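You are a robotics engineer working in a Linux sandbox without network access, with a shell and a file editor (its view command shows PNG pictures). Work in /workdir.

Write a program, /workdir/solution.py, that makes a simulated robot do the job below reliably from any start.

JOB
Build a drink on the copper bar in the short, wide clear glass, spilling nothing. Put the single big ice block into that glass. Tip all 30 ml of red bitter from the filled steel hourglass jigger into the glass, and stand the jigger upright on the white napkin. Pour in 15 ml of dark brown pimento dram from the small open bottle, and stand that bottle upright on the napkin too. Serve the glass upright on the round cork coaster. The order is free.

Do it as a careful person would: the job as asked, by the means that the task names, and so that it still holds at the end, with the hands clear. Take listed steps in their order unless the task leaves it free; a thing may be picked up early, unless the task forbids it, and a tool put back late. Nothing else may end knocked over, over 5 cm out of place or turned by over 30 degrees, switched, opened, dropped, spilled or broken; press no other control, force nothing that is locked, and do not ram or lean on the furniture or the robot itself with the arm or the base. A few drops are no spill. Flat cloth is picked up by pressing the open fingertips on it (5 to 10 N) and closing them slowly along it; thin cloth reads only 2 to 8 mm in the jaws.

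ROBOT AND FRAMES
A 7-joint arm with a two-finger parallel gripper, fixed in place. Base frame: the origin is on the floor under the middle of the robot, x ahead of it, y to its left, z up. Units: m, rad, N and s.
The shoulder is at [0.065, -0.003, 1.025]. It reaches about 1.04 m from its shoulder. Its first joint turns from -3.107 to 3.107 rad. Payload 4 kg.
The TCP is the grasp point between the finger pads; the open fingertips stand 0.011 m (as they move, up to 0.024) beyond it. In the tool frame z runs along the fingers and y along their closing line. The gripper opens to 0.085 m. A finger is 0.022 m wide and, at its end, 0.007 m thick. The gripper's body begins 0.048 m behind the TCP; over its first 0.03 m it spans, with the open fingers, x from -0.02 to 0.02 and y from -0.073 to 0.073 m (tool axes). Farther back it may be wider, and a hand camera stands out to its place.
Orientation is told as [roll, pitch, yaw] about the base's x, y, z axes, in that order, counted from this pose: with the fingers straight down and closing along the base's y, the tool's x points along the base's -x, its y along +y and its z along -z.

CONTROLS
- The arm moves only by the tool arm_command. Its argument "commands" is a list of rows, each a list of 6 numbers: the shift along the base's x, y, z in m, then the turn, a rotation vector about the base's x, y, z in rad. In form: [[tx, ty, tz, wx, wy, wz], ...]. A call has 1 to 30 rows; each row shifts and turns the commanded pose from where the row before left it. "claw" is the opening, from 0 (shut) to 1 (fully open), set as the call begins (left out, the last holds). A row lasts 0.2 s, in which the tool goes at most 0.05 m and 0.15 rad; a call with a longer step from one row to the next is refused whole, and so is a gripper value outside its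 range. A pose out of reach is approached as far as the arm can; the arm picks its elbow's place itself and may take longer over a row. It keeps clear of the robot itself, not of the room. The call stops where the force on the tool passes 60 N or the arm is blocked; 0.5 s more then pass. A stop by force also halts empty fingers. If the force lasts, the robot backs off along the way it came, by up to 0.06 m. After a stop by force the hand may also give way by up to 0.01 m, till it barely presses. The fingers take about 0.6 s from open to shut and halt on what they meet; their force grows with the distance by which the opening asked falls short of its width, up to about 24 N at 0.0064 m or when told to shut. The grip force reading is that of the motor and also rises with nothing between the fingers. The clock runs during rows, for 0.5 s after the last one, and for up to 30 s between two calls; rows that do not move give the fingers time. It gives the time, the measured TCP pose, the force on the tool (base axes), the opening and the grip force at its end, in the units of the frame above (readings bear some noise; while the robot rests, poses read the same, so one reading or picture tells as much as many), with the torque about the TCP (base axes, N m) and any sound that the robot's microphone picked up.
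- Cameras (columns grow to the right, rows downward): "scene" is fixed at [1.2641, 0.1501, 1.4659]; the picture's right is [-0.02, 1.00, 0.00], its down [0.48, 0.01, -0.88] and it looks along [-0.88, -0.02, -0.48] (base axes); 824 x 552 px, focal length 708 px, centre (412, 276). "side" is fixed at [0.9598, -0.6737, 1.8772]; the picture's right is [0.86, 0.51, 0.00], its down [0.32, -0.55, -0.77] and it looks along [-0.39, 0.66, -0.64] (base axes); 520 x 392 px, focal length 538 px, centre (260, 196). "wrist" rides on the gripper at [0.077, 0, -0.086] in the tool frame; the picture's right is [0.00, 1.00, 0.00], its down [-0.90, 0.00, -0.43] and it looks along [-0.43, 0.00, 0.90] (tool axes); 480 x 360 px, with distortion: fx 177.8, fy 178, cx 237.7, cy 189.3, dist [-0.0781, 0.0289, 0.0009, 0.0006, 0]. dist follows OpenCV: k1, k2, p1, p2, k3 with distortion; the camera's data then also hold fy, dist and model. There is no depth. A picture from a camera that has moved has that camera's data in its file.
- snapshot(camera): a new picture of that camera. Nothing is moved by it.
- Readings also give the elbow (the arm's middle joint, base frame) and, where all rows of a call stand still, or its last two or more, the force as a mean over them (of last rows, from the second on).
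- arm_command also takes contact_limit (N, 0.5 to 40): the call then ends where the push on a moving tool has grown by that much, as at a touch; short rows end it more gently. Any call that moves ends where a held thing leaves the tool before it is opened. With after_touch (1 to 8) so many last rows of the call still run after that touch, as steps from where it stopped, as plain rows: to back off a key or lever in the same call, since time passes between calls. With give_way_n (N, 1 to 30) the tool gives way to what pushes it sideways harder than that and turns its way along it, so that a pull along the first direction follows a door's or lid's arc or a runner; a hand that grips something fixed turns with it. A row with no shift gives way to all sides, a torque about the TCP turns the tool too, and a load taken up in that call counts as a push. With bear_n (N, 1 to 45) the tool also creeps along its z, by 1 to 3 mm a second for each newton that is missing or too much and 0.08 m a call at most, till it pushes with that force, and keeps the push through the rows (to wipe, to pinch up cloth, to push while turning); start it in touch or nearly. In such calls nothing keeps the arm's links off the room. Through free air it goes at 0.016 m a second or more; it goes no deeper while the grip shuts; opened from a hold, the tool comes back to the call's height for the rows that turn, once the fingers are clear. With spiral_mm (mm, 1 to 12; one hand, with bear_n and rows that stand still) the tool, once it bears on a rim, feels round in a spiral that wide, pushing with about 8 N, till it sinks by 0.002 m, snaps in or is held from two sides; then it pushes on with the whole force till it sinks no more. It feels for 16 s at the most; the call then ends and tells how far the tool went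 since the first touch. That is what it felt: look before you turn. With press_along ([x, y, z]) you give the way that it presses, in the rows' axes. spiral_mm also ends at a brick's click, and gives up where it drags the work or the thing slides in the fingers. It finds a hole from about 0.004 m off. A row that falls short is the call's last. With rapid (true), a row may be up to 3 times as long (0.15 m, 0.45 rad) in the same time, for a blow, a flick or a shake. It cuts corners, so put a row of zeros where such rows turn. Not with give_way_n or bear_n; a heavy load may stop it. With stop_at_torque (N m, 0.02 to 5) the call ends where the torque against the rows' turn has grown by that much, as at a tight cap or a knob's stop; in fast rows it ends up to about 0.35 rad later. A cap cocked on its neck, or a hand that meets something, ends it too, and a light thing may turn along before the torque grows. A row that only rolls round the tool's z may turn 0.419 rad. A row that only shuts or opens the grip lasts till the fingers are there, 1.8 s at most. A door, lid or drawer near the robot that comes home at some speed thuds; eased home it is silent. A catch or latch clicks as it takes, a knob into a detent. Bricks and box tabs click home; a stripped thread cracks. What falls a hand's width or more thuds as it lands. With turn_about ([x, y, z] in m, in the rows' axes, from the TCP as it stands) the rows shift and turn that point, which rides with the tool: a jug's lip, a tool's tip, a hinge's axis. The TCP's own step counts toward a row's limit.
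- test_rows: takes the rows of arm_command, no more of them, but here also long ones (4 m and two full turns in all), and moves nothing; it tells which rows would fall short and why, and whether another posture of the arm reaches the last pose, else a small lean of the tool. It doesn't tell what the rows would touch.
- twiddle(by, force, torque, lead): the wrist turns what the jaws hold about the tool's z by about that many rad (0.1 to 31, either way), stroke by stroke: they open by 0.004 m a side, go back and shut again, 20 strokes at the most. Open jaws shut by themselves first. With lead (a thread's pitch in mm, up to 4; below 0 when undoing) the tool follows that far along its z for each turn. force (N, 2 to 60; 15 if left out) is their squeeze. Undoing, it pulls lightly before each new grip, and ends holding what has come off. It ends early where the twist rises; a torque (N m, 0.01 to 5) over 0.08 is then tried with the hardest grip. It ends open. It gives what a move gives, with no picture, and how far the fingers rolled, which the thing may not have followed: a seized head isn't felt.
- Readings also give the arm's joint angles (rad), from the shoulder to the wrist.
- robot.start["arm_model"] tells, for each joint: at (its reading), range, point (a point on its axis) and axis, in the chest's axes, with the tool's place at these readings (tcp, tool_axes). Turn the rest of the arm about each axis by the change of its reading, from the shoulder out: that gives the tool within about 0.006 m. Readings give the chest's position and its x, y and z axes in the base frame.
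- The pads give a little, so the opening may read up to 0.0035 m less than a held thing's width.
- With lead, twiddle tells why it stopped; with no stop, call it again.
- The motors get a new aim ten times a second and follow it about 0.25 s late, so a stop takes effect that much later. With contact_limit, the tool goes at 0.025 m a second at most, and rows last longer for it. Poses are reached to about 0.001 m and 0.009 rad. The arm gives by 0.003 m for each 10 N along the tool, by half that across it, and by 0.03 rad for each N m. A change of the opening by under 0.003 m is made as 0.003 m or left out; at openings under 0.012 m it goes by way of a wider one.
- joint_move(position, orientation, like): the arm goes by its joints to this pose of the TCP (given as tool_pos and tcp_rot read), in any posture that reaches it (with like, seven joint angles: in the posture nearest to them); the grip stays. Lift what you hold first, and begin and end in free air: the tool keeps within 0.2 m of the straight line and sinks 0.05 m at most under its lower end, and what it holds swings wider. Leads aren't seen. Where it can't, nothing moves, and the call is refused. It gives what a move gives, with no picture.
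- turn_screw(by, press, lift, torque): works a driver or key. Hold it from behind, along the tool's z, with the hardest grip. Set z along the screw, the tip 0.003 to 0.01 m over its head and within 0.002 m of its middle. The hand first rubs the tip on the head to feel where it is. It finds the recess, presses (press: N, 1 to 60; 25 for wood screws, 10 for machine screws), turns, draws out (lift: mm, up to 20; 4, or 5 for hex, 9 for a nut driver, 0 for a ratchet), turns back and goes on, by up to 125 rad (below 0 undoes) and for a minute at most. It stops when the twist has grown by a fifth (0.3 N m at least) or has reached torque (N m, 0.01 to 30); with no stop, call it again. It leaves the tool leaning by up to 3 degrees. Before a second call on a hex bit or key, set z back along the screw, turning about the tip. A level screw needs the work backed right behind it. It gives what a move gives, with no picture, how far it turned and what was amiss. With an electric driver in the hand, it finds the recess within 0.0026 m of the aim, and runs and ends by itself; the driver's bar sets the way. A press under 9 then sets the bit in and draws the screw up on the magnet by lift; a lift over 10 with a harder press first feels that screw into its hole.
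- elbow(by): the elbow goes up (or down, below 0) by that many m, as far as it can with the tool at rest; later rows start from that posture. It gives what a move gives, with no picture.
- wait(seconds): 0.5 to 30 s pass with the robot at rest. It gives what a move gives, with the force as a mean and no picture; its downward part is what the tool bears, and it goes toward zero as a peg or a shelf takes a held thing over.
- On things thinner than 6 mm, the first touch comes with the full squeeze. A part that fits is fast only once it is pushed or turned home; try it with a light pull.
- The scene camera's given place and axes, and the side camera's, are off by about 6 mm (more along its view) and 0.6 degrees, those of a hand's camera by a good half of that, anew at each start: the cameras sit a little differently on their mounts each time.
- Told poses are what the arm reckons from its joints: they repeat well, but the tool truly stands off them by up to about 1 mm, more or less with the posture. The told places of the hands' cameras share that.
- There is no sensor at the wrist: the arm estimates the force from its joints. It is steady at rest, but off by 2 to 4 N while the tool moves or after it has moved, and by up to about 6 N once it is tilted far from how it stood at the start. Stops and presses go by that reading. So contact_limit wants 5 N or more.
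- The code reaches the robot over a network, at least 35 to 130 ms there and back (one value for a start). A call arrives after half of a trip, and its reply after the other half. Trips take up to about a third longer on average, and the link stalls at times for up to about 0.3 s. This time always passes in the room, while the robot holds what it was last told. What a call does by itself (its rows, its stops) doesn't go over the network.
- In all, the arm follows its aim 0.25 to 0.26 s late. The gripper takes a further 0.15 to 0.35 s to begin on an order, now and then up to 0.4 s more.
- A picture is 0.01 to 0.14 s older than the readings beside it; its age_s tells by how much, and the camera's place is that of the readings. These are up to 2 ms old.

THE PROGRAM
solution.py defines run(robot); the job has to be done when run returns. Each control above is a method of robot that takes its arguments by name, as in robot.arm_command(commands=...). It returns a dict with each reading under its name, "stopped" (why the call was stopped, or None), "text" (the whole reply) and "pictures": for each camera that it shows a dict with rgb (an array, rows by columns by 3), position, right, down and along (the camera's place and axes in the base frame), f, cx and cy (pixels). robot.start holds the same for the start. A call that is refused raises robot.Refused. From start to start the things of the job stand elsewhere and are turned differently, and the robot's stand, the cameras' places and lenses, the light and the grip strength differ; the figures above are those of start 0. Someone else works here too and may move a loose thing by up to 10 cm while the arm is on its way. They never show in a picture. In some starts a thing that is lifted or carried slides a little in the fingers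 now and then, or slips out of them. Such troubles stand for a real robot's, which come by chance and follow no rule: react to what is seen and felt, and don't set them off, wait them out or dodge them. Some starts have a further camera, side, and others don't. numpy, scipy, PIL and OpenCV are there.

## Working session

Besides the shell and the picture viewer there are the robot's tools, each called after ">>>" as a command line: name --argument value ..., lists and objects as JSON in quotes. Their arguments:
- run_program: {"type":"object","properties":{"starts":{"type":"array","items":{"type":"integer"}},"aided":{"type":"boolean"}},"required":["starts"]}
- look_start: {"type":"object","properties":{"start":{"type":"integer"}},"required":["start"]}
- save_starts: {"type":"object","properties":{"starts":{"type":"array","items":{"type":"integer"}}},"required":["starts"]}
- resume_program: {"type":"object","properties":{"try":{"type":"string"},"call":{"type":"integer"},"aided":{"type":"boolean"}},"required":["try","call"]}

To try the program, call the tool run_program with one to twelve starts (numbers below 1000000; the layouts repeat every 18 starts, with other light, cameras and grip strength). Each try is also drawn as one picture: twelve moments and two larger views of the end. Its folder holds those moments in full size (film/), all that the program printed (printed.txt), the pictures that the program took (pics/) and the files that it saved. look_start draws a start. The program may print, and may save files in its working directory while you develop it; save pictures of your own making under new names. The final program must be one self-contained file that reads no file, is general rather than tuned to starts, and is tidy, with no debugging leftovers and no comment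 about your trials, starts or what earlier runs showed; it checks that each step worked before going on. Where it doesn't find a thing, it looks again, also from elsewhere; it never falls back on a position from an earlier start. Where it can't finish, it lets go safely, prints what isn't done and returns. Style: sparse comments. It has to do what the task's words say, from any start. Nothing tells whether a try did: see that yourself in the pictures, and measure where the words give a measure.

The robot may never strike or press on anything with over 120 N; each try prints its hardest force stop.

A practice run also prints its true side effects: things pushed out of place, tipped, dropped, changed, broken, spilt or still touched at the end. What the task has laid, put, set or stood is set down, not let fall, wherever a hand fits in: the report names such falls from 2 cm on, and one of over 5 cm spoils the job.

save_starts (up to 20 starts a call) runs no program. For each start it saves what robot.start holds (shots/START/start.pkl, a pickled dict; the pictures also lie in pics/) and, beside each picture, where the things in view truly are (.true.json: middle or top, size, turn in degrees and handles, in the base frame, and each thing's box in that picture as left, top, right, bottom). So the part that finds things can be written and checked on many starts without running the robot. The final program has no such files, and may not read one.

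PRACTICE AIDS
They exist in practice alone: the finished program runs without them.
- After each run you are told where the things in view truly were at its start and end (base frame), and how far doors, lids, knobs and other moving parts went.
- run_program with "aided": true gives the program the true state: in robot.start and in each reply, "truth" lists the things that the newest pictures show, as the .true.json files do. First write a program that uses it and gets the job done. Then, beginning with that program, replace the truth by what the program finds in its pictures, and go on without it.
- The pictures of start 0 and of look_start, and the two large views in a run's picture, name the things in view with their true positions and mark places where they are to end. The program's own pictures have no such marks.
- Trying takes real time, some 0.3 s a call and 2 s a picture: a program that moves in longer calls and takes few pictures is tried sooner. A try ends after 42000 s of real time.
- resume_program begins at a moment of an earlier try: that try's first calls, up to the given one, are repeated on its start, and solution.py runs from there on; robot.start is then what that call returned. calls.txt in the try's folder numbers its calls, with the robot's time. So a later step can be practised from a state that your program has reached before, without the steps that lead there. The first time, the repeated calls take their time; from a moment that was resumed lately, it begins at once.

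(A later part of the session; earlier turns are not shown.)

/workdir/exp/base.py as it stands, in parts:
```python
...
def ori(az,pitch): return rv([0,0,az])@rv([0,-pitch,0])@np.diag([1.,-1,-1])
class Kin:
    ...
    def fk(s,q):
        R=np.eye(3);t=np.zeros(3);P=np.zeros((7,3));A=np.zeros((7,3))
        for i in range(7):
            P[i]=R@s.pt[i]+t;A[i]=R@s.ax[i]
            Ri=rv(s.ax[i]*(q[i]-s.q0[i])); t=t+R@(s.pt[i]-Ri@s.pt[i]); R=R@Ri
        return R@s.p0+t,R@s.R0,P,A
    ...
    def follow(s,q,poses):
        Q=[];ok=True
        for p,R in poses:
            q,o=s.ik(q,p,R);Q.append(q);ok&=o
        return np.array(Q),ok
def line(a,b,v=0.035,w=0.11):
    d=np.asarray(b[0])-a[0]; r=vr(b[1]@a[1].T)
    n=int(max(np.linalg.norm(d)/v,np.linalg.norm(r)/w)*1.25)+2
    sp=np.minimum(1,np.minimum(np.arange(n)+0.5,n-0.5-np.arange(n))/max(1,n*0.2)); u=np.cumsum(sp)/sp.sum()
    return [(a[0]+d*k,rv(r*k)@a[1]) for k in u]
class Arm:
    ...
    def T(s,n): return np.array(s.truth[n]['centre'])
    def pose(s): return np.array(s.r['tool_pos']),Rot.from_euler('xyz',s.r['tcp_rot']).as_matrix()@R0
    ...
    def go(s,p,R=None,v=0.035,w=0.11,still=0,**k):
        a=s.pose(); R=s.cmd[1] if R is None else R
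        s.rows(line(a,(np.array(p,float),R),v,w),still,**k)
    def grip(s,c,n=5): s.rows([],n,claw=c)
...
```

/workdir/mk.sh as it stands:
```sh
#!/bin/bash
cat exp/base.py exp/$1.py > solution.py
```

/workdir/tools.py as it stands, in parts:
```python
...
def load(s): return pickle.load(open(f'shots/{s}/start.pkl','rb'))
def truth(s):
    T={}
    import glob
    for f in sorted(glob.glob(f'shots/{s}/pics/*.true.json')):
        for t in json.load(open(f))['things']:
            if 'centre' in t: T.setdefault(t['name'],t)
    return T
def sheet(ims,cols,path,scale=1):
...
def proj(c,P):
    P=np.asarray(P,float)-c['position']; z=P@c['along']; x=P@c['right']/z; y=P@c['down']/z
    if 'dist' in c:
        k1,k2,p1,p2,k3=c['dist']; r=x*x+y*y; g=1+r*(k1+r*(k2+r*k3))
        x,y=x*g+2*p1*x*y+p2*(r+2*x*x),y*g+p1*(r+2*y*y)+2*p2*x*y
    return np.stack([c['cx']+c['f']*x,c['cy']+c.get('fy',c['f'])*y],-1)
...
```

>>> run_program --starts '[0,18,7]' --aided true

```text
start 0: the program ran to its end; ended at 36 s after 23 calls; force stops 0; side effects: rocks glass is still touched; picture: runs/005_start0/film.png
truly, at the start (base frame, m): ice block middle [0.704, 0.167, 0.976], turned -93.0 degrees; rocks glass top [0.421, 0.162, 0.957], turned 90.0 degrees; jigger middle [0.375, 0.298, 1.006], turned 153.0 degrees; rocks glass middle [0.421, 0.162, 0.986], turned 90.0 degrees; folded napkin middle [0.627, 0.427, 0.948], turned -83.0 degrees; pimento dram bottle middle [0.489, -0.184, 1.04], turned 33.0 degrees; coaster middle [0.52, 0.02, 0.948], turned 166.0 degrees; medium shaker tin middle [0.325, 0.457, 1.03], turned 90.0 degrees; shaker lid middle [0.434, 0.478, 1.082], turned 90.0 degrees; cobbler shaker middle [0.435, 0.478, 0.998], turned 90.0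 degrees; cut mixing glass middle [0.325, 0.554, 1.013], turned 90.0 degrees; large shaker tin middle [0.404, 0.58, 1.034], turned 90.0 degrees; salt tube cap middle [0.365, 0.646, 1.026], turned 90.0 degrees; dropper cap middle [0.415, 0.641, 1.005], turned 90.0 degrees; salt tube middle [0.365, 0.646, 0.989], turned 90.0 degrees; dropper cap middle [0.455, 0.644, 1.005], turned 110.0 degrees
truly, at the end (base frame, m): ice block middle [0.704, 0.167, 0.976], turned -93.0 degrees; rocks glass top [0.421, 0.162, 0.976], turned 90.0 degrees; jigger middle [0.375, 0.298, 1.006], turned 153.0 degrees; rocks glass middle [0.421, 0.162, 1.005], turned 90.0 degrees; folded napkin middle [0.627, 0.427, 0.948], turned -83.0 degrees; pimento dram bottle middle [0.489, -0.184, 1.04], turned 33.0 degrees; coaster middle [0.52, 0.02, 0.948], turned 166.0 degrees; mixing tin middle [0.38, 0.041, 1.009], turned 81.0 degrees; medium shaker tin middle [0.325, 0.457, 1.03], turned 90.0 degrees; cobbler shaker middle [0.435, 0.478, 0.998], turned 90.0 degrees; shaker lid middle [0.434, 0.478, 1.082], turned 90.0 degrees; cocktail strainer middle [0.68, 0.029, 0.952], turned 102.0 degrees; ice cube middle [0.609, -0.186, 0.962], turned 158.0 degrees; ice cube middle [0.65, -0.163, 0.962], turned 87.0 degrees; cut mixing glass middle [0.325, 0.554, 1.013], turned 90.0 degrees; large shaker tin middle [0.404, 0.58, 1.034], turned 90.0 degrees
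at 8.6 [ -0.1  -0.1 -19.4] 0 90.0 0.0852 0.0 [1.1, 1.1, 1.5] None [0.52  0.02  0.948]
grip 10.6 [ -0.1  -0.1 -19.6] 0 90.0 0.0724 23.7 [1.4, 0.9, 1.1] None [0.52  0.02  0.948]
lift 11.6 [  0.5   0.  -18.9] 0 90.0 0.0724 23.8 [-0.2, -0.9, -2.6] None [0.52  0.02  0.948]
0.25 12.7 [ -0.1  -0.5 -18.5] 0 90.0 0.0724 23.8 [-0.7, 1.2, -1.4] None [0.52  0.02  0.948]
0.5 13.9 [  0.3  -0.2 -19.5] 0 90.0 0.0724 24.2 [-0.9, 2.9, -3.0] None [0.52  0.02  0.948]
0.75 15.1 [  0.6   0.  -18.8] 0 90.0 0.0724 24.2 [-0.5, 0.2, -1.0] None [0.52  0.02  0.948]
1 16.3 [  0.8  -0.1 -19. ] 0 90.0 0.0724 23.8 [0.6, 1.8, -1.4] None [0.52  0.02  0.948]
0.5 17.9 [  0.3  -0.1 -19.4] 0 90.0 0.0724 23.2 [1.3, -0.6, -1.4] None [0.52  0.02  0.948]
0 19.5 [  0.6   0.1 -18.7] 0 90.0 0.0724 23.6 [1.6, -0.4, -1.0] None [0.52  0.02  0.948]
0.25 20.7 [  0.7   0.1 -19.8] 0 90.0 0.0724 24.2 [0.0, 2.0, -1.9] None [0.52  0.02  0.948]
0.5 21.9 [  0.1   0.1 -19.6] 0 90.0 0.0724 23.6 [1.1, 2.6, -1.7] None [0.52  0.02  0.948]
0.75 23.2 [  0.   -0.8 -19.3] 0 90.0 0.0724 23.4 [-0.2, 1.9, -2.0] None [0.52  0.02  0.948]
1 24.4 [  0.2   0.1 -19.4] 0 90.0 0.0724 23.8 [1.8, 0.4, -2.3] None [0.52  0.02  0.948]
0.5 26.0 [  0.2  -0.5 -19.1] 0 90.0 0.0724 23.2 [1.4, -1.4, -2.5] None [0.52  0.02  0.948]
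0 27.6 [  0.5   0.2 -19.1] 0 90.0 0.0724 23.5 [-1.1, -0.7, -2.0] None [0.52  0.02  0.948]
0.25 28.8 [  0.6  -0.3 -19.3] 0 90.0 0.0724 23.7 [0.6, 2.2, -1.0] None [0.52  0.02  0.948]
0.5 30.0 [  0.3  -0.1 -18.9] 0 90.0 0.0724 23.8 [0.6, 3.2, -3.1] None [0.52  0.02  0.948]
0.75 31.2 [  0.6  -0.4 -19.6] 0 90.0 0.0724 23.9 [-0.2, 2.0, -1.4] None [0.52  0.02  0.948]
1 32.4 [  0.3  -0.5 -19.5] 0 90.0 0.0724 23.7 [-0.6, 1.1, -0.7] None [0.52  0.02  0.948]
0.5 34.0 [  0.6  -0.7 -19.6] 0 90.0 0.0724 24.0 [0.7, -0.9, -2.5] None [0.52  0.02  0.948]
0 35.6 [  0.1  -0.4 -19.5] 0 90.0 0.0724 23.3 [1.0, 0.1, -2.5] None [0.52  0.02  0.948]

start 18: the program ran to its end; ended at 38 s after 23 calls; force stops 0; side effects: coaster d1 was pushed out of place; picture: runs/005_start18/film.png
truly, at the start (base frame, m): ice block middle [0.704, 0.167, 0.976], turned -93.0 degrees; rocks glass top [0.421, 0.162, 0.957], turned 90.0 degrees; jigger middle [0.375, 0.298, 1.006], turned 153.0 degrees; rocks glass middle [0.421, 0.162, 0.986], turned 90.0 degrees; folded napkin middle [0.627, 0.427, 0.948], turned -83.0 degrees; pimento dram bottle middle [0.489, -0.184, 1.04], turned 33.0 degrees; coaster middle [0.52, 0.02, 0.948], turned 166.0 degrees; tall jigger middle [0.342, -0.302, 1.013], turned 90.0 degrees; mixing tin middle [0.378, 0.046, 1.009], turned 90.0 degrees; torch igniter middle [0.315, -0.388, 1.104], slid to -0.0 (shut 0.0, open 0.004); torch gas knob middle [0.315, -0.373, 1.076], turned to 0.0 degrees (shut 0.0, open 90.0); wide jigger middle [0.356, -0.36, 1.005], turned 90.0 degrees; bar torch middle [0.315, -0.44, 1.025], turned 90.0 degrees; ice cube middle [0.609, -0.186, 0.962], turned 158.0 degrees; ice cube middle [0.609, -0.233, 0.962],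 turned -153.0 degrees; red bitter bottle middle [0.49, -0.45, 1.093], turned 102.0 degrees
truly, at the end (base frame, m): ice block middle [0.704, 0.167, 0.976], turned -93.0 degrees; rocks glass top [0.436, 0.145, 0.957], turned 87.0 degrees; jigger middle [0.375, 0.298, 1.006], turned 153.0 degrees; rocks glass middle [0.436, 0.145, 0.986], turned 87.0 degrees; folded napkin middle [0.627, 0.427, 0.948], turned -83.0 degrees; pimento dram bottle middle [0.489, -0.184, 1.04], turned 33.0 degrees; coaster middle [0.554, -0.034, 0.948], turned 165.0 degrees; mixing tin middle [0.378, 0.046, 1.009], turned 90.0 degrees; medium shaker tin middle [0.325, 0.457, 1.03], turned 90.0 degrees; cobbler shaker middle [0.435, 0.478, 0.998], turned 90.0 degrees; shaker lid middle [0.434, 0.478, 1.082], turned 90.0 degrees; cocktail strainer middle [0.68, 0.029, 0.952], turned 102.0 degrees; ice cube middle [0.609, -0.186, 0.962], turned 158.0 degrees; ice cube middle [0.65, -0.163, 0.962], turned 87.0 degrees; cut mixing glass middle [0.325, 0.554, 1.013], turned 90.0 degrees; large shaker tin middle [0.403, 0.58, 1.034], turned 90.0 degrees
truly, parts that move: torch igniter slides from 0 (shut) to 4 (open) mm: -0 at the start, -0 to -0 on the way, -0 at the end; torch gas knob turns from 0 (shut) to 90 (open) degrees: 0 at the start, 0 to 0 on the way, 0 at the end
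at 6.8 [  59.4  130.5 -217.8] 0 90.0 0.0851 0.1 [1.0, -2.0, 1.0] None [0.52  0.02  0.948]
grip 9.4 [  59.4  130.4 -217.8] 0 90.0 0.0 24.0 [1.0, -2.1, 1.0] None [0.52  0.02  0.948]
lift 12.1 [  0.4   0.6 -38.3] 0 90.0 0.0 24.0 [0.3, -2.0, 0.6] None [0.52  0.02  0.948]
0.25 13.3 [-14.3  17.3 -39.7] 0 90.0 0.0 24.3 [-0.9, -0.8, 0.4] None [0.52  0.02  0.948]
0.5 14.5 [-14.8  17.2 -38.4] 0 88.0 0.0 23.8 [-1.6, -1.5, 0.4] None [0.52  0.02  0.948]
0.75 15.7 [-15.1  16.6 -37.8] 0 87.0 0.0 23.9 [-2.2, 0.3, 0.4] None [0.53  0.005 0.948]
1 16.8 [-14.6  16.9 -37.2] 0 87.0 0.0 23.7 [-0.5, -0.7, 1.6] None [ 0.554 -0.034  0.948]
0.5 18.4 [ 15.  -17.  -38.2] 0 89.0 0.0 24.2 [0.6, -3.2, -0.7] None [ 0.554 -0.034  0.948]
0 20.2 [ 15.3 -16.9 -38.2] 0 87.0 0.0 24.2 [1.6, -1.4, 2.1] None [ 0.554 -0.034  0.948]
0.25 21.3 [-10.8  16.5 -39.9] 0 87.0 0.0 24.2 [-1.0, 0.3, 2.1] None [ 0.554 -0.034  0.948]
0.5 22.5 [-14.2  17.  -38.3] 0 88.0 0.0 24.2 [0.3, -0.4, -1.6] None [ 0.554 -0.034  0.948]
0.75 23.7 [-14.   17.2 -37.9] 0 86.0 0.0 24.3 [0.3, -0.4, -1.0] None [ 0.554 -0.034  0.948]
1 24.9 [-14.5  17.6 -37.5] 0 86.0 0.0 24.8 [-2.8, -0.8, 0.5] None [ 0.554 -0.034  0.948]
0.5 26.5 [ 14.9 -17.  -38.4] 0 89.0 0.0 24.2 [0.8, -1.0, 0.2] None [ 0.554 -0.034  0.948]
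0 28.8 [ 14.4 -16.9 -38.1] 0 87.0 0.0 23.6 [0.7, -2.2, 1.0] None [ 0.554 -0.034  0.948]
0.25 30.7 [ -9.4  15.9 -39.5] 0 87.0 0.0 24.8 [-1.3, 2.2, 0.2] None [ 0.554 -0.034  0.948]
0.5 31.9 [-14.8  16.9 -37.8] 0 87.0 0.0 19.9 [-0.7, 0.3, -0.4] None [ 0.554 -0.034  0.948]
0.75 33.1 [-14.9  17.2 -38.1] 0 87.0 0.0 24.3 [-0.9, 0.0, 0.7] None [ 0.554 -0.034  0.948]
1 34.4 [-14.   16.7 -38.3] 0 86.0 0.0 24.5 [1.4, 0.1, 0.2] None [ 0.554 -0.034  0.948]
0.5 36.8 [ 14.2 -14.9 -38.1] 0 88.0 0.0 24.2 [1.3, -2.0, 0.3] None [ 0.554 -0.034  0.948]
0 38.3 [ 15.8 -17.2 -38.6] 0 87.0 0.0 24.5 [1.5, -2.6, 1.1] None [ 0.554 -0.034  0.948]

start 7: the program ran to its end; ended at 37 s after 23 calls; force stops 0; side effects: coaster d1 was pushed out of place; picture: runs/005_start7/film.png
truly, at the start (base frame, m): ice block middle [0.687, 0.143, 0.976], turned 59.0 degrees; rocks glass top [0.416, 0.172, 0.957], turned -77.0 degrees; jigger middle [0.412, 0.341, 1.006], turned 161.0 degrees; rocks glass middle [0.416, 0.172, 0.986], turned -77.0 degrees; folded napkin middle [0.624, 0.34, 0.948], turned -168.0 degrees; pimento dram bottle middle [0.498, -0.176, 1.04], turned -78.0 degrees; coaster middle [0.499, -0.037, 0.948], turned -95.0 degrees; mixing tin middle [0.378, -0.004, 1.009], turned 90.0 degrees; tall jigger middle [0.342, -0.352, 1.013], turned 90.0 degrees; torch gas knob middle [0.315, -0.424, 1.076], turned to 0.0 degrees (shut 0.0, open 90.0); torch igniter middle [0.315, -0.438, 1.104], slid to -0.0 (shut 0.0, open 0.004); wide jigger middle [0.356, -0.41, 1.005], turned 90.0 degrees; ice cube middle [0.609, -0.236, 0.962], turned 158.0 degrees; red bitter bottle cap middle [0.49, -0.5, 1.235], turned 102.0 degrees; ice cube middle [0.609, -0.283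, 0.962], turned -153.0 degrees; bar torch middle [0.315, -0.49, 1.025], turned 90.0 degrees
truly, at the end (base frame, m): ice block middle [0.687, 0.143, 0.976], turned 59.0 degrees; rocks glass top [0.432, 0.148, 0.957], turned -16.0 degrees; jigger middle [0.412, 0.341, 1.006], turned 161.0 degrees; rocks glass middle [0.432, 0.148, 0.986], turned -16.0 degrees; folded napkin middle [0.624, 0.34, 0.948], turned -168.0 degrees; pimento dram bottle middle [0.498, -0.176, 1.04], turned -78.0 degrees; coaster middle [0.525, -0.092, 0.948], turned -96.0 degrees; mixing tin middle [0.378, -0.004, 1.009], turned 90.0 degrees; medium shaker tin middle [0.325, 0.407, 1.03], turned 90.0 degrees; cobbler shaker middle [0.435, 0.428, 0.998], turned 90.0 degrees; shaker lid middle [0.434, 0.428, 1.082], turned 90.0 degrees; cut mixing glass middle [0.325, 0.504, 1.013], turned 90.0 degrees; cocktail strainer middle [0.68, -0.021, 0.952], turned 102.0 degrees; large shaker tin middle [0.404, 0.53, 1.034], turned 90.0 degrees; dropper cap middle [0.415, 0.591, 1.005], turned 90.0 degrees; ice tongs middle [0.84, 0.196, 0.957], turned 90.0 degrees
truly, parts that move: torch gas knob turns from 0 (shut) to 90 (open) degrees: 0 at the start, 0 to 0 on the way, 0 at the end; torch igniter slides from 0 (shut) to 4 (open) mm: -0 at the start, -0 to -0 on the way, -0 at the end
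at 6.7 [  53.2  138.4 -218.1] 0 -77.0 0.0851 0.1 [0.7, 0.9, 2.2] None [ 0.499 -0.037  0.948]
grip 9.2 [  53.2  138.5 -218.2] 0 -77.0 0.0 16.0 [0.7, 0.8, 2.2] None [ 0.499 -0.037  0.948]
lift 11.8 [  2.7   5.1 -43.5] 0 -77.0 0.0 15.7 [-0.2, 0.4, 1.9] None [ 0.499 -0.037  0.948]
0.25 12.9 [-11.2  17.9 -39.4] 0 -67.0 0.0 15.8 [0.4, 1.8, 2.6] None [ 0.499 -0.037  0.948]
0.5 14.1 [-11.   18.6 -38.2] 0 -66.0 0.0 15.8 [1.1, 2.3, 1.2] None [ 0.499 -0.037  0.948]
0.75 15.4 [-12.4  17.8 -38. ] 0 -63.0 0.0 16.0 [-0.1, 1.0, 1.4] None [ 0.502 -0.044  0.948]
1 16.7 [-12.1  19.6 -37.3] 3 -62.0 0.0 15.8 [-0.4, 2.1, 0.6] None [ 0.523 -0.092  0.948]
0.5 18.5 [  9.9 -18.9 -38. ] 0 -52.0 0.0 16.3 [0.6, -0.3, 1.8] None [ 0.524 -0.092  0.948]
0 20.2 [ 12.6 -18.2 -38.3] 0 -52.0 0.0 15.6 [1.0, -1.0, 0.4] None [ 0.524 -0.092  0.948]
0.25 21.4 [ -4.6  20.3 -38.9] 0 -50.0 0.0 15.9 [0.3, 2.2, 1.3] None [ 0.524 -0.092  0.948]
0.5 22.5 [ -7.2  20.1 -37.9] 0 -43.0 0.0 15.8 [0.7, 2.1, 0.9] None [ 0.524 -0.092  0.948]
0.75 23.9 [ -9.2  19.3 -38.5] 0 -36.0 0.0 15.7 [0.0, 2.2, 1.1] None [ 0.524 -0.092  0.948]
1 25.0 [ -9.9  19.7 -37. ] 3 -33.0 0.0 16.6 [0.4, 2.4, 0.6] None [ 0.524 -0.092  0.948]
0.5 26.7 [ 12.7 -18.9 -37.8] 0 -28.0 0.0 15.2 [0.4, -0.2, 0.9] None [ 0.524 -0.092  0.948]
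0 28.4 [ 11.8 -19.1 -38. ] 0 -30.0 0.0 15.7 [1.6, 0.6, 1.4] None [ 0.524 -0.092  0.948]
0.25 29.6 [ -8.5  18.9 -39.7] 0 -28.0 0.0 15.6 [0.4, 0.9, 0.5] None [ 0.524 -0.092  0.948]
0.5 30.9 [-13.   17.4 -38.7] 0 -26.0 0.0 15.5 [-0.9, 1.9, 1.0] None [ 0.524 -0.092  0.948]
0.75 32.3 [-13.1  17.6 -37.7] 0 -26.0 0.0 16.0 [0.7, 1.8, 1.2] None [ 0.524 -0.092  0.948]
1 33.6 [-11.4  18.6 -36.5] 2 -28.0 0.0 15.7 [0.7, 1.7, 0.0] None [ 0.524 -0.092  0.948]
0.5 35.1 [ 11.3 -19.2 -38.2] 0 -16.0 0.0 16.0 [1.2, -0.5, 1.1] None [ 0.525 -0.092  0.948]
0 36.9 [ 13.8 -17.9 -38.7] 0 -16.0 0.0 16.5 [0.9, -0.1, 1.4] None [ 0.525 -0.092  0.948]
```

```bash
cd /workdir; cat >> exp/base.py <<'E'
import builtins
_log=open('log.txt','w')
def print(*a): builtins.print(*a,file=_log,flush=True)
E
cat > exp/e3.py <<'E'
def run(robot):
    a=Arm(robot); a.verbose=False
    g=a.T('rocks glass'); c=a.T('coaster')
    a.go([0.36,0.2,1.2],ori(D(100),0))
    R=ori(D(90),0)
    def rep(tag):
        t=a.truth['rocks glass']; print(tag,a.r['t'],(a.T('rocks glass')-a.pose()[0])*1e3,t['tilt'],t['yaw'],a.r['width'],a.r['gripper_force'],a.r['force'],a.r['stopped'],a.T('coaster'))
    a.go([g[0],g[1],1.1],R); a.go([g[0],g[1],1.005],R,v=0.015,still=2); rep('at'); a.grip(0); rep('grip')
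    a.go([g[0],g[1],1.08]); rep('lift')
    for k in range(2):
        for u in (0.1,0.2,0.3,0.4,0.5,0.75,1,0.5,0):
            a.go(np.r_[(g+(c-g)*u)[:2],1.08]); rep(u)
            if a.r['stopped']: a.grip(0);rep('after');return
E
./mk.sh e3; grep -h "left the tool" runs/004_start0/printed.txt | cut -c170-600
```

```text
.14, 1.468, 1.602] stopped in row 7: the held thing left the tool; the commanded pose is now the measured one ['stopped in row 7: the held thing left the tool; the commanded pose is now the measured one']
```

>>> run_program --starts '[0]' --aided true

```text
start 0: the program ran to its end; ended at 33 s after 23 calls; force stops 0; side effects: rocks glass is still touched; picture: runs/006_start0/film.png
truly, at the start (base frame, m): ice block middle [0.704, 0.167, 0.976], turned -93.0 degrees; rocks glass top [0.421, 0.162, 0.957], turned 90.0 degrees; jigger middle [0.375, 0.298, 1.006], turned 153.0 degrees; rocks glass middle [0.421, 0.162, 0.986], turned 90.0 degrees; folded napkin middle [0.627, 0.427, 0.948], turned -83.0 degrees; pimento dram bottle middle [0.489, -0.184, 1.04], turned 33.0 degrees; coaster middle [0.52, 0.02, 0.948], turned 166.0 degrees; medium shaker tin middle [0.325, 0.457, 1.03], turned 90.0 degrees; shaker lid middle [0.434, 0.478, 1.082], turned 90.0 degrees; cobbler shaker middle [0.435, 0.478, 0.998], turned 90.0 degrees; cut mixing glass middle [0.325, 0.554, 1.013], turned 90.0 degrees; large shaker tin middle [0.404, 0.58, 1.034], turned 90.0 degrees; salt tube cap middle [0.365, 0.646, 1.026], turned 90.0 degrees; dropper cap middle [0.415, 0.641, 1.005], turned 90.0 degrees; salt tube middle [0.365, 0.646, 0.989], turned 90.0 degrees; dropper cap middle [0.455, 0.644, 1.005], turned 110.0 degrees
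truly, at the end (base frame, m): ice block middle [0.704, 0.167, 0.976], turned -93.0 degrees; rocks glass top [0.422, 0.161, 1.032], turned 90.0 degrees; jigger middle [0.375, 0.298, 1.006], turned 153.0 degrees; rocks glass middle [0.422, 0.161, 1.061], turned 90.0 degrees; folded napkin middle [0.627, 0.427, 0.948], turned -83.0 degrees; pimento dram bottle middle [0.489, -0.184, 1.04], turned 33.0 degrees; coaster middle [0.52, 0.02, 0.948], turned 166.0 degrees; mixing tin middle [0.378, 0.046, 1.009], turned 90.0 degrees; medium shaker tin middle [0.325, 0.457, 1.03], turned 90.0 degrees; shaker lid middle [0.434, 0.478, 1.082], turned 90.0 degrees; cobbler shaker middle [0.435, 0.478, 0.998], turned 90.0 degrees; cocktail strainer middle [0.68, 0.029, 0.952], turned 102.0 degrees; cut mixing glass middle [0.325, 0.554, 1.013], turned 90.0 degrees; ice cube middle [0.609, -0.186, 0.962], turned 158.0 degrees; ice cube middle [0.65, -0.163, 0.962], turned 87.0 degrees; large shaker tin middle [0.404, 0.58, 1.034], turned 90.0 degrees
```

```bash
cd /workdir; cat $(ls -d runs/* | tail -1)/log.txt
```

```text
at 8.6 [ -0.1  -0.1 -19.4] 0 90.0 0.0852 0.0 [1.1, 1.1, 1.5] None [0.52  0.02  0.948]
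grip 10.6 [ -0.1  -0.1 -19.6] 0 90.0 0.0724 23.7 [1.4, 0.9, 1.1] None [0.52  0.02  0.948]
lift 11.9 [  0.4  -0.3 -18.7] 0 90.0 0.0724 23.8 [0.7, 0.7, -1.9] None [0.52  0.02  0.948]
0.1 12.9 [ -0.2  -0.6 -18.9] 0 90.0 0.0724 23.6 [-0.8, 1.6, -1.0] None [0.52  0.02  0.948]
0.2 13.9 [  0.4  -0.3 -19.7] 0 90.0 0.0724 23.9 [-0.8, 2.5, -2.9] None [0.52  0.02  0.948]
0.3 14.9 [  0.4  -0.6 -19.6] 0 90.0 0.0724 23.0 [-1.7, 1.5, -1.9] None [0.52  0.02  0.948]
0.4 15.9 [ -0.1   0.  -19. ] 1 90.0 0.0724 23.4 [-0.5, 2.8, -2.5] None [0.52  0.02  0.948]
0.5 16.9 [  0.6  -0.9 -19.4] 0 90.0 0.0724 24.1 [1.3, 1.4, -3.4] None [0.52  0.02  0.948]
0.75 18.1 [  0.6  -0.5 -19.2] 0 90.0 0.0724 24.0 [0.1, 0.7, -1.0] None [0.52  0.02  0.948]
1 19.3 [ -0.2  -0.6 -18.9] 0 90.0 0.0724 24.0 [-0.5, 1.4, -1.6] None [0.52  0.02  0.948]
0.5 21.0 [  0.5  -0.3 -18.9] 0 90.0 0.0724 23.8 [0.1, 0.8, -0.3] None [0.52  0.02  0.948]
0 22.6 [  0.    0.  -18.7] 0 90.0 0.0724 22.9 [1.2, 0.0, -2.0] None [0.52  0.02  0.948]
0.1 23.6 [ -0.1  -0.2 -18.9] 0 90.0 0.0724 24.0 [-0.1, 1.9, -1.8] None [0.52  0.02  0.948]
0.2 24.6 [ -0.1   0.  -18.7] 0 90.0 0.0724 24.3 [1.4, 0.8, -2.6] None [0.52  0.02  0.948]
0.3 25.6 [ -0.1   0.  -18.8] 0 90.0 0.0724 23.3 [0.2, 1.7, -1.4] None [0.52  0.02  0.948]
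0.4 26.6 [  0.3   0.  -18.8] 0 90.0 0.0724 23.5 [-0.4, 2.2, 0.0] None [0.52  0.02  0.948]
0.5 27.6 [  0.6  -0.2 -19.1] 0 90.0 0.0724 23.5 [-2.1, 0.7, -1.7] None [0.52  0.02  0.948]
0.75 28.8 [  0.1   0.1 -18.7] 0 90.0 0.0724 23.6 [0.7, 2.4, -0.9] None [0.52  0.02  0.948]
1 30.1 [  0.6   0.1 -19.6] 0 90.0 0.0724 23.6 [0.8, 2.7, -2.8] None [0.52  0.02  0.948]
0.5 31.7 [  0.4  -0.2 -19.6] 0 90.0 0.0724 23.7 [2.2, 0.9, -1.0] None [0.52  0.02  0.948]
0 33.3 [  0.7  -0.8 -19.5] 0 90.0 0.0724 23.3 [-0.6, -1.0, -2.8] None [0.52  0.02  0.948]
```

```bash
cd /workdir; cat > exp/e3.py <<'E'
def run(robot):
    a=Arm(robot); a.verbose=False
    g=a.T('rocks glass'); c=a.T('coaster')
    a.go([0.36,0.2,1.2],ori(D(100),0))
    R=ori(D(90),0)
    def rep(tag):
        t=a.truth['rocks glass']; print(tag,a.r['t'],(a.T('rocks glass')-a.pose()[0])*1e3,t['tilt'],t['yaw'],a.r['width'],a.r['gripper_force'],a.r['force'],a.r['stopped'],a.T('coaster'))
    a.go([g[0],g[1],1.1],R); a.go([g[0],g[1],1.005],R,v=0.015,still=2); rep('at'); a.grip(0); rep('grip')
    a.go([g[0],g[1],1.08]); rep('lift')
    for v in (0.035,0.035,0.049,0.049):
        for u in (1,0):
            a.go(np.r_[(g+(c-g)*u)[:2],1.08],v=v); rep(u)
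            if a.r['stopped']: a.grip(0);rep('after');return
E
./mk.sh e3
```

```text
(no output)
```

>>> run_program --starts '[0]' --aided true

```text
start 0: the program ran to its end; ended at 28 s after 13 calls; force stops 0; side effects: rocks glass is still touched; picture: runs/007_start0/film.png
truly, at the start (base frame, m): ice block middle [0.704, 0.167, 0.976], turned -93.0 degrees; rocks glass top [0.421, 0.162, 0.957], turned 90.0 degrees; jigger middle [0.375, 0.298, 1.006], turned 153.0 degrees; rocks glass middle [0.421, 0.162, 0.986], turned 90.0 degrees; folded napkin middle [0.627, 0.427, 0.948], turned -83.0 degrees; pimento dram bottle middle [0.489, -0.184, 1.04], turned 33.0 degrees; coaster middle [0.52, 0.02, 0.948], turned 166.0 degrees; medium shaker tin middle [0.325, 0.457, 1.03], turned 90.0 degrees; shaker lid middle [0.434, 0.478, 1.082], turned 90.0 degrees; cobbler shaker middle [0.435, 0.478, 0.998], turned 90.0 degrees; cut mixing glass middle [0.325, 0.554, 1.013], turned 90.0 degrees; large shaker tin middle [0.404, 0.58, 1.034], turned 90.0 degrees; salt tube cap middle [0.365, 0.646, 1.026], turned 90.0 degrees; dropper cap middle [0.415, 0.641, 1.005], turned 90.0 degrees; salt tube middle [0.365, 0.646, 0.989], turned 90.0 degrees; dropper cap middle [0.455, 0.644, 1.005], turned 110.0 degrees
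truly, at the end (base frame, m): ice block middle [0.704, 0.167, 0.976], turned -93.0 degrees; rocks glass top [0.421, 0.163, 1.032], turned 90.0 degrees; jigger middle [0.375, 0.298, 1.006], turned 153.0 degrees; rocks glass middle [0.421, 0.162, 1.061], turned 90.0 degrees; folded napkin middle [0.627, 0.427, 0.948], turned -83.0 degrees; pimento dram bottle middle [0.489, -0.184, 1.04], turned 33.0 degrees; coaster middle [0.52, 0.02, 0.948], turned 166.0 degrees; mixing tin middle [0.378, 0.046, 1.009], turned 90.0 degrees; medium shaker tin middle [0.325, 0.457, 1.03], turned 90.0 degrees; shaker lid middle [0.434, 0.478, 1.082], turned 90.0 degrees; cobbler shaker middle [0.435, 0.478, 0.998], turned 90.0 degrees; cocktail strainer middle [0.68, 0.029, 0.952], turned 102.0 degrees; cut mixing glass middle [0.325, 0.554, 1.013], turned 90.0 degrees; ice cube middle [0.609, -0.186, 0.962], turned 158.0 degrees; ice cube middle [0.65, -0.163, 0.962], turned 87.0 degrees; large shaker tin middle [0.404, 0.58, 1.034], turned 90.0 degrees
```

```bash
cd /workdir; cat $(ls -d runs/* | tail -1)/log.txt
```

```text
at 8.6 [ -0.1  -0.1 -19.4] 0 90.0 0.0852 0.0 [1.1, 1.1, 1.5] None [0.52  0.02  0.948]
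grip 10.6 [ -0.1  -0.1 -19.6] 0 90.0 0.0724 23.7 [1.4, 0.9, 1.1] None [0.52  0.02  0.948]
lift 11.9 [  0.4  -0.3 -18.7] 0 90.0 0.0724 23.8 [0.7, 0.7, -1.9] None [0.52  0.02  0.948]
1 14.1 [  0.5   0.1 -18.7] 0 90.0 0.0724 23.8 [-1.2, 1.9, -1.5] None [0.52  0.02  0.948]
0 16.3 [ -0.1  -0.8 -19. ] 0 90.0 0.0724 24.2 [1.6, -0.2, -1.4] None [0.52  0.02  0.948]
1 18.5 [  0.6   0.  -18.7] 0 90.0 0.0724 24.2 [-0.6, 2.4, -1.9] None [0.52  0.02  0.948]
0 20.7 [  0.   -0.7 -18.8] 0 90.0 0.0724 23.8 [1.2, 0.8, -1.4] None [0.52  0.02  0.948]
1 22.5 [  1.    0.1 -19.3] 0 90.0 0.0724 23.2 [0.3, 1.2, -2.2] None [0.52  0.02  0.948]
0 24.5 [ -0.4  -0.1 -18.7] 0 90.0 0.0724 23.6 [2.8, -0.2, -2.9] None [0.52  0.02  0.948]
1 26.3 [  0.7  -0.2 -19.6] 0 90.0 0.0724 24.2 [-0.7, 1.6, -2.4] None [0.52  0.02  0.948]
0 28.1 [ -0.1   0.1 -18.7] 0 90.0 0.0724 23.1 [1.3, 1.2, -0.4] None [0.52  0.02  0.948]
```

```bash
cd /workdir; cat > k2.py <<'E'
src=open('exp/base.py').read().split('import builtins')[0]; exec(src)
from tools import *
import re
K=Kin(load(0))
for f in ('runs/004_start0/printed.txt',):
    Q=[np.array(eval(m)) for m in re.findall(r' q (\[[^\]]*\])',open(f).read())]
    for i in range(1,len(Q)):
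        a=K.fk(Q[i-1]);b=K.fk(Q[i])
        P,ok=K.follow(Q[i-1],line(a[:2],b[:2],0.02,0.05))
        e=K.fk(P[-1])[2][3]
        if np.abs(Q[i]-Q[i-1]).max()>0.1: print(i,Q[i],'err',np.round(P[-1]-Q[i],2),ok,'elbow',np.round(b[2][3],2))
E
python3 k2.py
```

```text
1 [ 0.712  0.197  0.37   1.475 -0.068  1.484  1.227] err [-0.03 -0.   -0.04 -0.    0.01 -0.   -0.01] True elbow [0.13 0.05 1.44]
2 [ 0.691  0.251  0.34   1.714 -0.086  1.19   1.241] err [ 0.02  0.    0.02  0.   -0.01  0.    0.01] True elbow [0.15 0.06 1.43]
4 [ 0.684  0.202  0.332  1.525 -0.063  1.424  1.22 ] err [ 0.01  0.    0.02  0.   -0.    0.    0.  ] True elbow [0.13 0.05 1.44]
5 [ 0.408  0.328  0.447  1.377 -0.14   1.468  1.602] err [-0.01 -0.   -0.02 -0.    0.01 -0.   -0.01] True elbow [0.19 0.05 1.42]
6 [ 0.335  0.394  0.436  1.461 -0.168  1.325  1.684] err [ 0.01  0.    0.01  0.   -0.01  0.    0.  ] True elbow [0.22 0.05 1.41]
9 [ 0.302  0.377  0.454  0.983 -0.159  1.805  1.656] err [-0. -0. -0.  0.  0. -0. -0.] True elbow [0.21 0.04 1.42]
10 [-0.126 -0.284 -1.063  2.056  0.686  0.569 -1.218] err [ 0.17  0.07  0.08  0.    0.16  0.08 -0.15] True elbow [-0.06  0.01  1.43]
11 [-0.148 -0.284 -1.297  2.283  1.033  0.557 -1.766] err [-0.12 -0.16  0.05  0.   -0.33 -0.17  0.34] True elbow [-0.06  0.01  1.43]
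12 [ 0.456  0.344 -1.009  2.375  1.662  1.105 -2.409] err [-1.29 -1.08 -0.49 -0.   -0.38 -1.27  0.34] True elbow [0.19 0.05 1.42]
14 [ 0.152 -0.134 -0.979  2.105  1.028  0.71  -1.583] err [ 0.01  0.    0.01  0.    0.    0.   -0.  ] True elbow [ 0.   -0.02  1.44]
15 [ 2.018 -1.18   1.225  1.506  0.508  1.213  0.792] err [-0.01  0.02  0.02  0.   -0.03 -0.01  0.02] True elbow [ 0.24 -0.34  1.19]
16 [ 2.117 -1.042  1.401  1.545  0.644  1.262  0.737] err [ 0. -0. -0. -0.  0.  0. -0.] True elbow [ 0.26 -0.3   1.24]
17 [ 2.29  -0.883  1.559  1.45   0.724  1.457  0.677] err [ 0. -0. -0. -0.  0.  0. -0.] True elbow [ 0.28 -0.23  1.3 ]
18 [ 2.402 -0.826  1.641  1.396  0.775  1.562  0.654] err [-0.  0.  0. -0. -0. -0.  0.] True elbow [ 0.29 -0.2   1.31]
19 [ 2.557 -0.801  1.747  1.309  0.834  1.705  0.639] err [ 0.  0.  0. -0. -0. -0.  0.] True elbow [ 0.32 -0.15  1.32]
20 [ 2.702 -0.792  1.843  1.248  0.908  1.831  0.616] err [ 0.  0.  0. -0. -0. -0.  0.] True elbow [ 0.33 -0.11  1.32]
21 [ 2.855 -0.815  1.939  1.168  0.993  1.963  0.613] err [ 0.  0.  0. -0. -0. -0.  0.] True elbow [ 0.35 -0.07  1.32]
22 [ 3.018 -0.81   2.122  1.094  1.028  2.047  0.661] err [ 0.    0.    0.01 -0.   -0.   -0.    0.  ] False elbow [ 0.36 -0.02  1.32]
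26 [ 1.967 -1.025  1.431  1.506  0.246  1.143  1.016] err [-0.    0.01  0.01  0.   -0.02 -0.    0.01] False elbow [ 0.21 -0.32  1.25]
27 [ 3.061 -0.799  1.977  1.295  0.668  0.532  0.07 ] err [-0.01  0.03  0.07  0.   -0.12 -0.03  0.08] False elbow [ 0.36 -0.01  1.32]
28 [ 3.061 -0.913  2.066  1.484  0.979  0.286 -0.18 ] err [-0.01  0.02  0.04  0.   -0.09 -0.02  0.07] False elbow [ 0.39 -0.01  1.29]
29 [ 3.054 -0.939  2.046  1.496  1.086  0.29  -0.262] err [ 0.    0.02  0.03 -0.   -0.07 -0.02  0.05] False elbow [ 0.4  -0.01  1.28]
31 [ 2.889 -0.852  1.864  1.571  0.997  0.396 -0.199] err [ 0.  0.  0.  0. -0. -0.  0.] True elbow [ 0.37 -0.06  1.31]
32 [ 2.892 -0.806  1.655  1.314  0.846  0.728 -0.047] err [-0. -0. -0.  0.  0.  0. -0.] True elbow [ 0.35 -0.06  1.32]
33 [ 3.058 -0.572  1.607  1.595  1.48   1.606 -1.689] err [-0.    0.09  0.12 -0.   -0.08 -0.11  0.02] False elbow [ 0.28 -0.01  1.38]
```

```bash
cd /workdir; python3 -c "
from tools import *
ims=[]
for s,cam,ax in ((11,'scene',0),(13,'scene',0),(8,'scene',0),(4,'scene',1)):
    d=load(s);c=d['pictures'][cam];res=0.0006
    u=np.arange(-0.12,0.12,res); z=np.arange(-0.22,0.04,res)
    e=np.array([[-1,0,0],[0,1,0]])[ax]
    P=np.array(d['tool_pos'])+u[None,:,None]*e+z[:,None,None]*np.array([0,0,-1.])
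    uv=proj(c,P).astype(np.float32); im=cv2.remap(c['rgb'],uv[...,0],uv[...,1],cv2.INTER_CUBIC); im=(255*(im/255.)**0.55).astype(np.uint8)
    for a in np.arange(-0.1,0.11,0.02):
        for b in np.arange(-0.2,0.03,0.02): cv2.circle(im,(int((a+.12)/res),int((b+.22)/res)),1,(255,255,0) if abs(a)<1e-6 or abs(b)<1e-6 else (255,0,0),-1)
    ims.append(im)
sheet(ims,4,'v/a.png')
"
```

```text
(no output)
```

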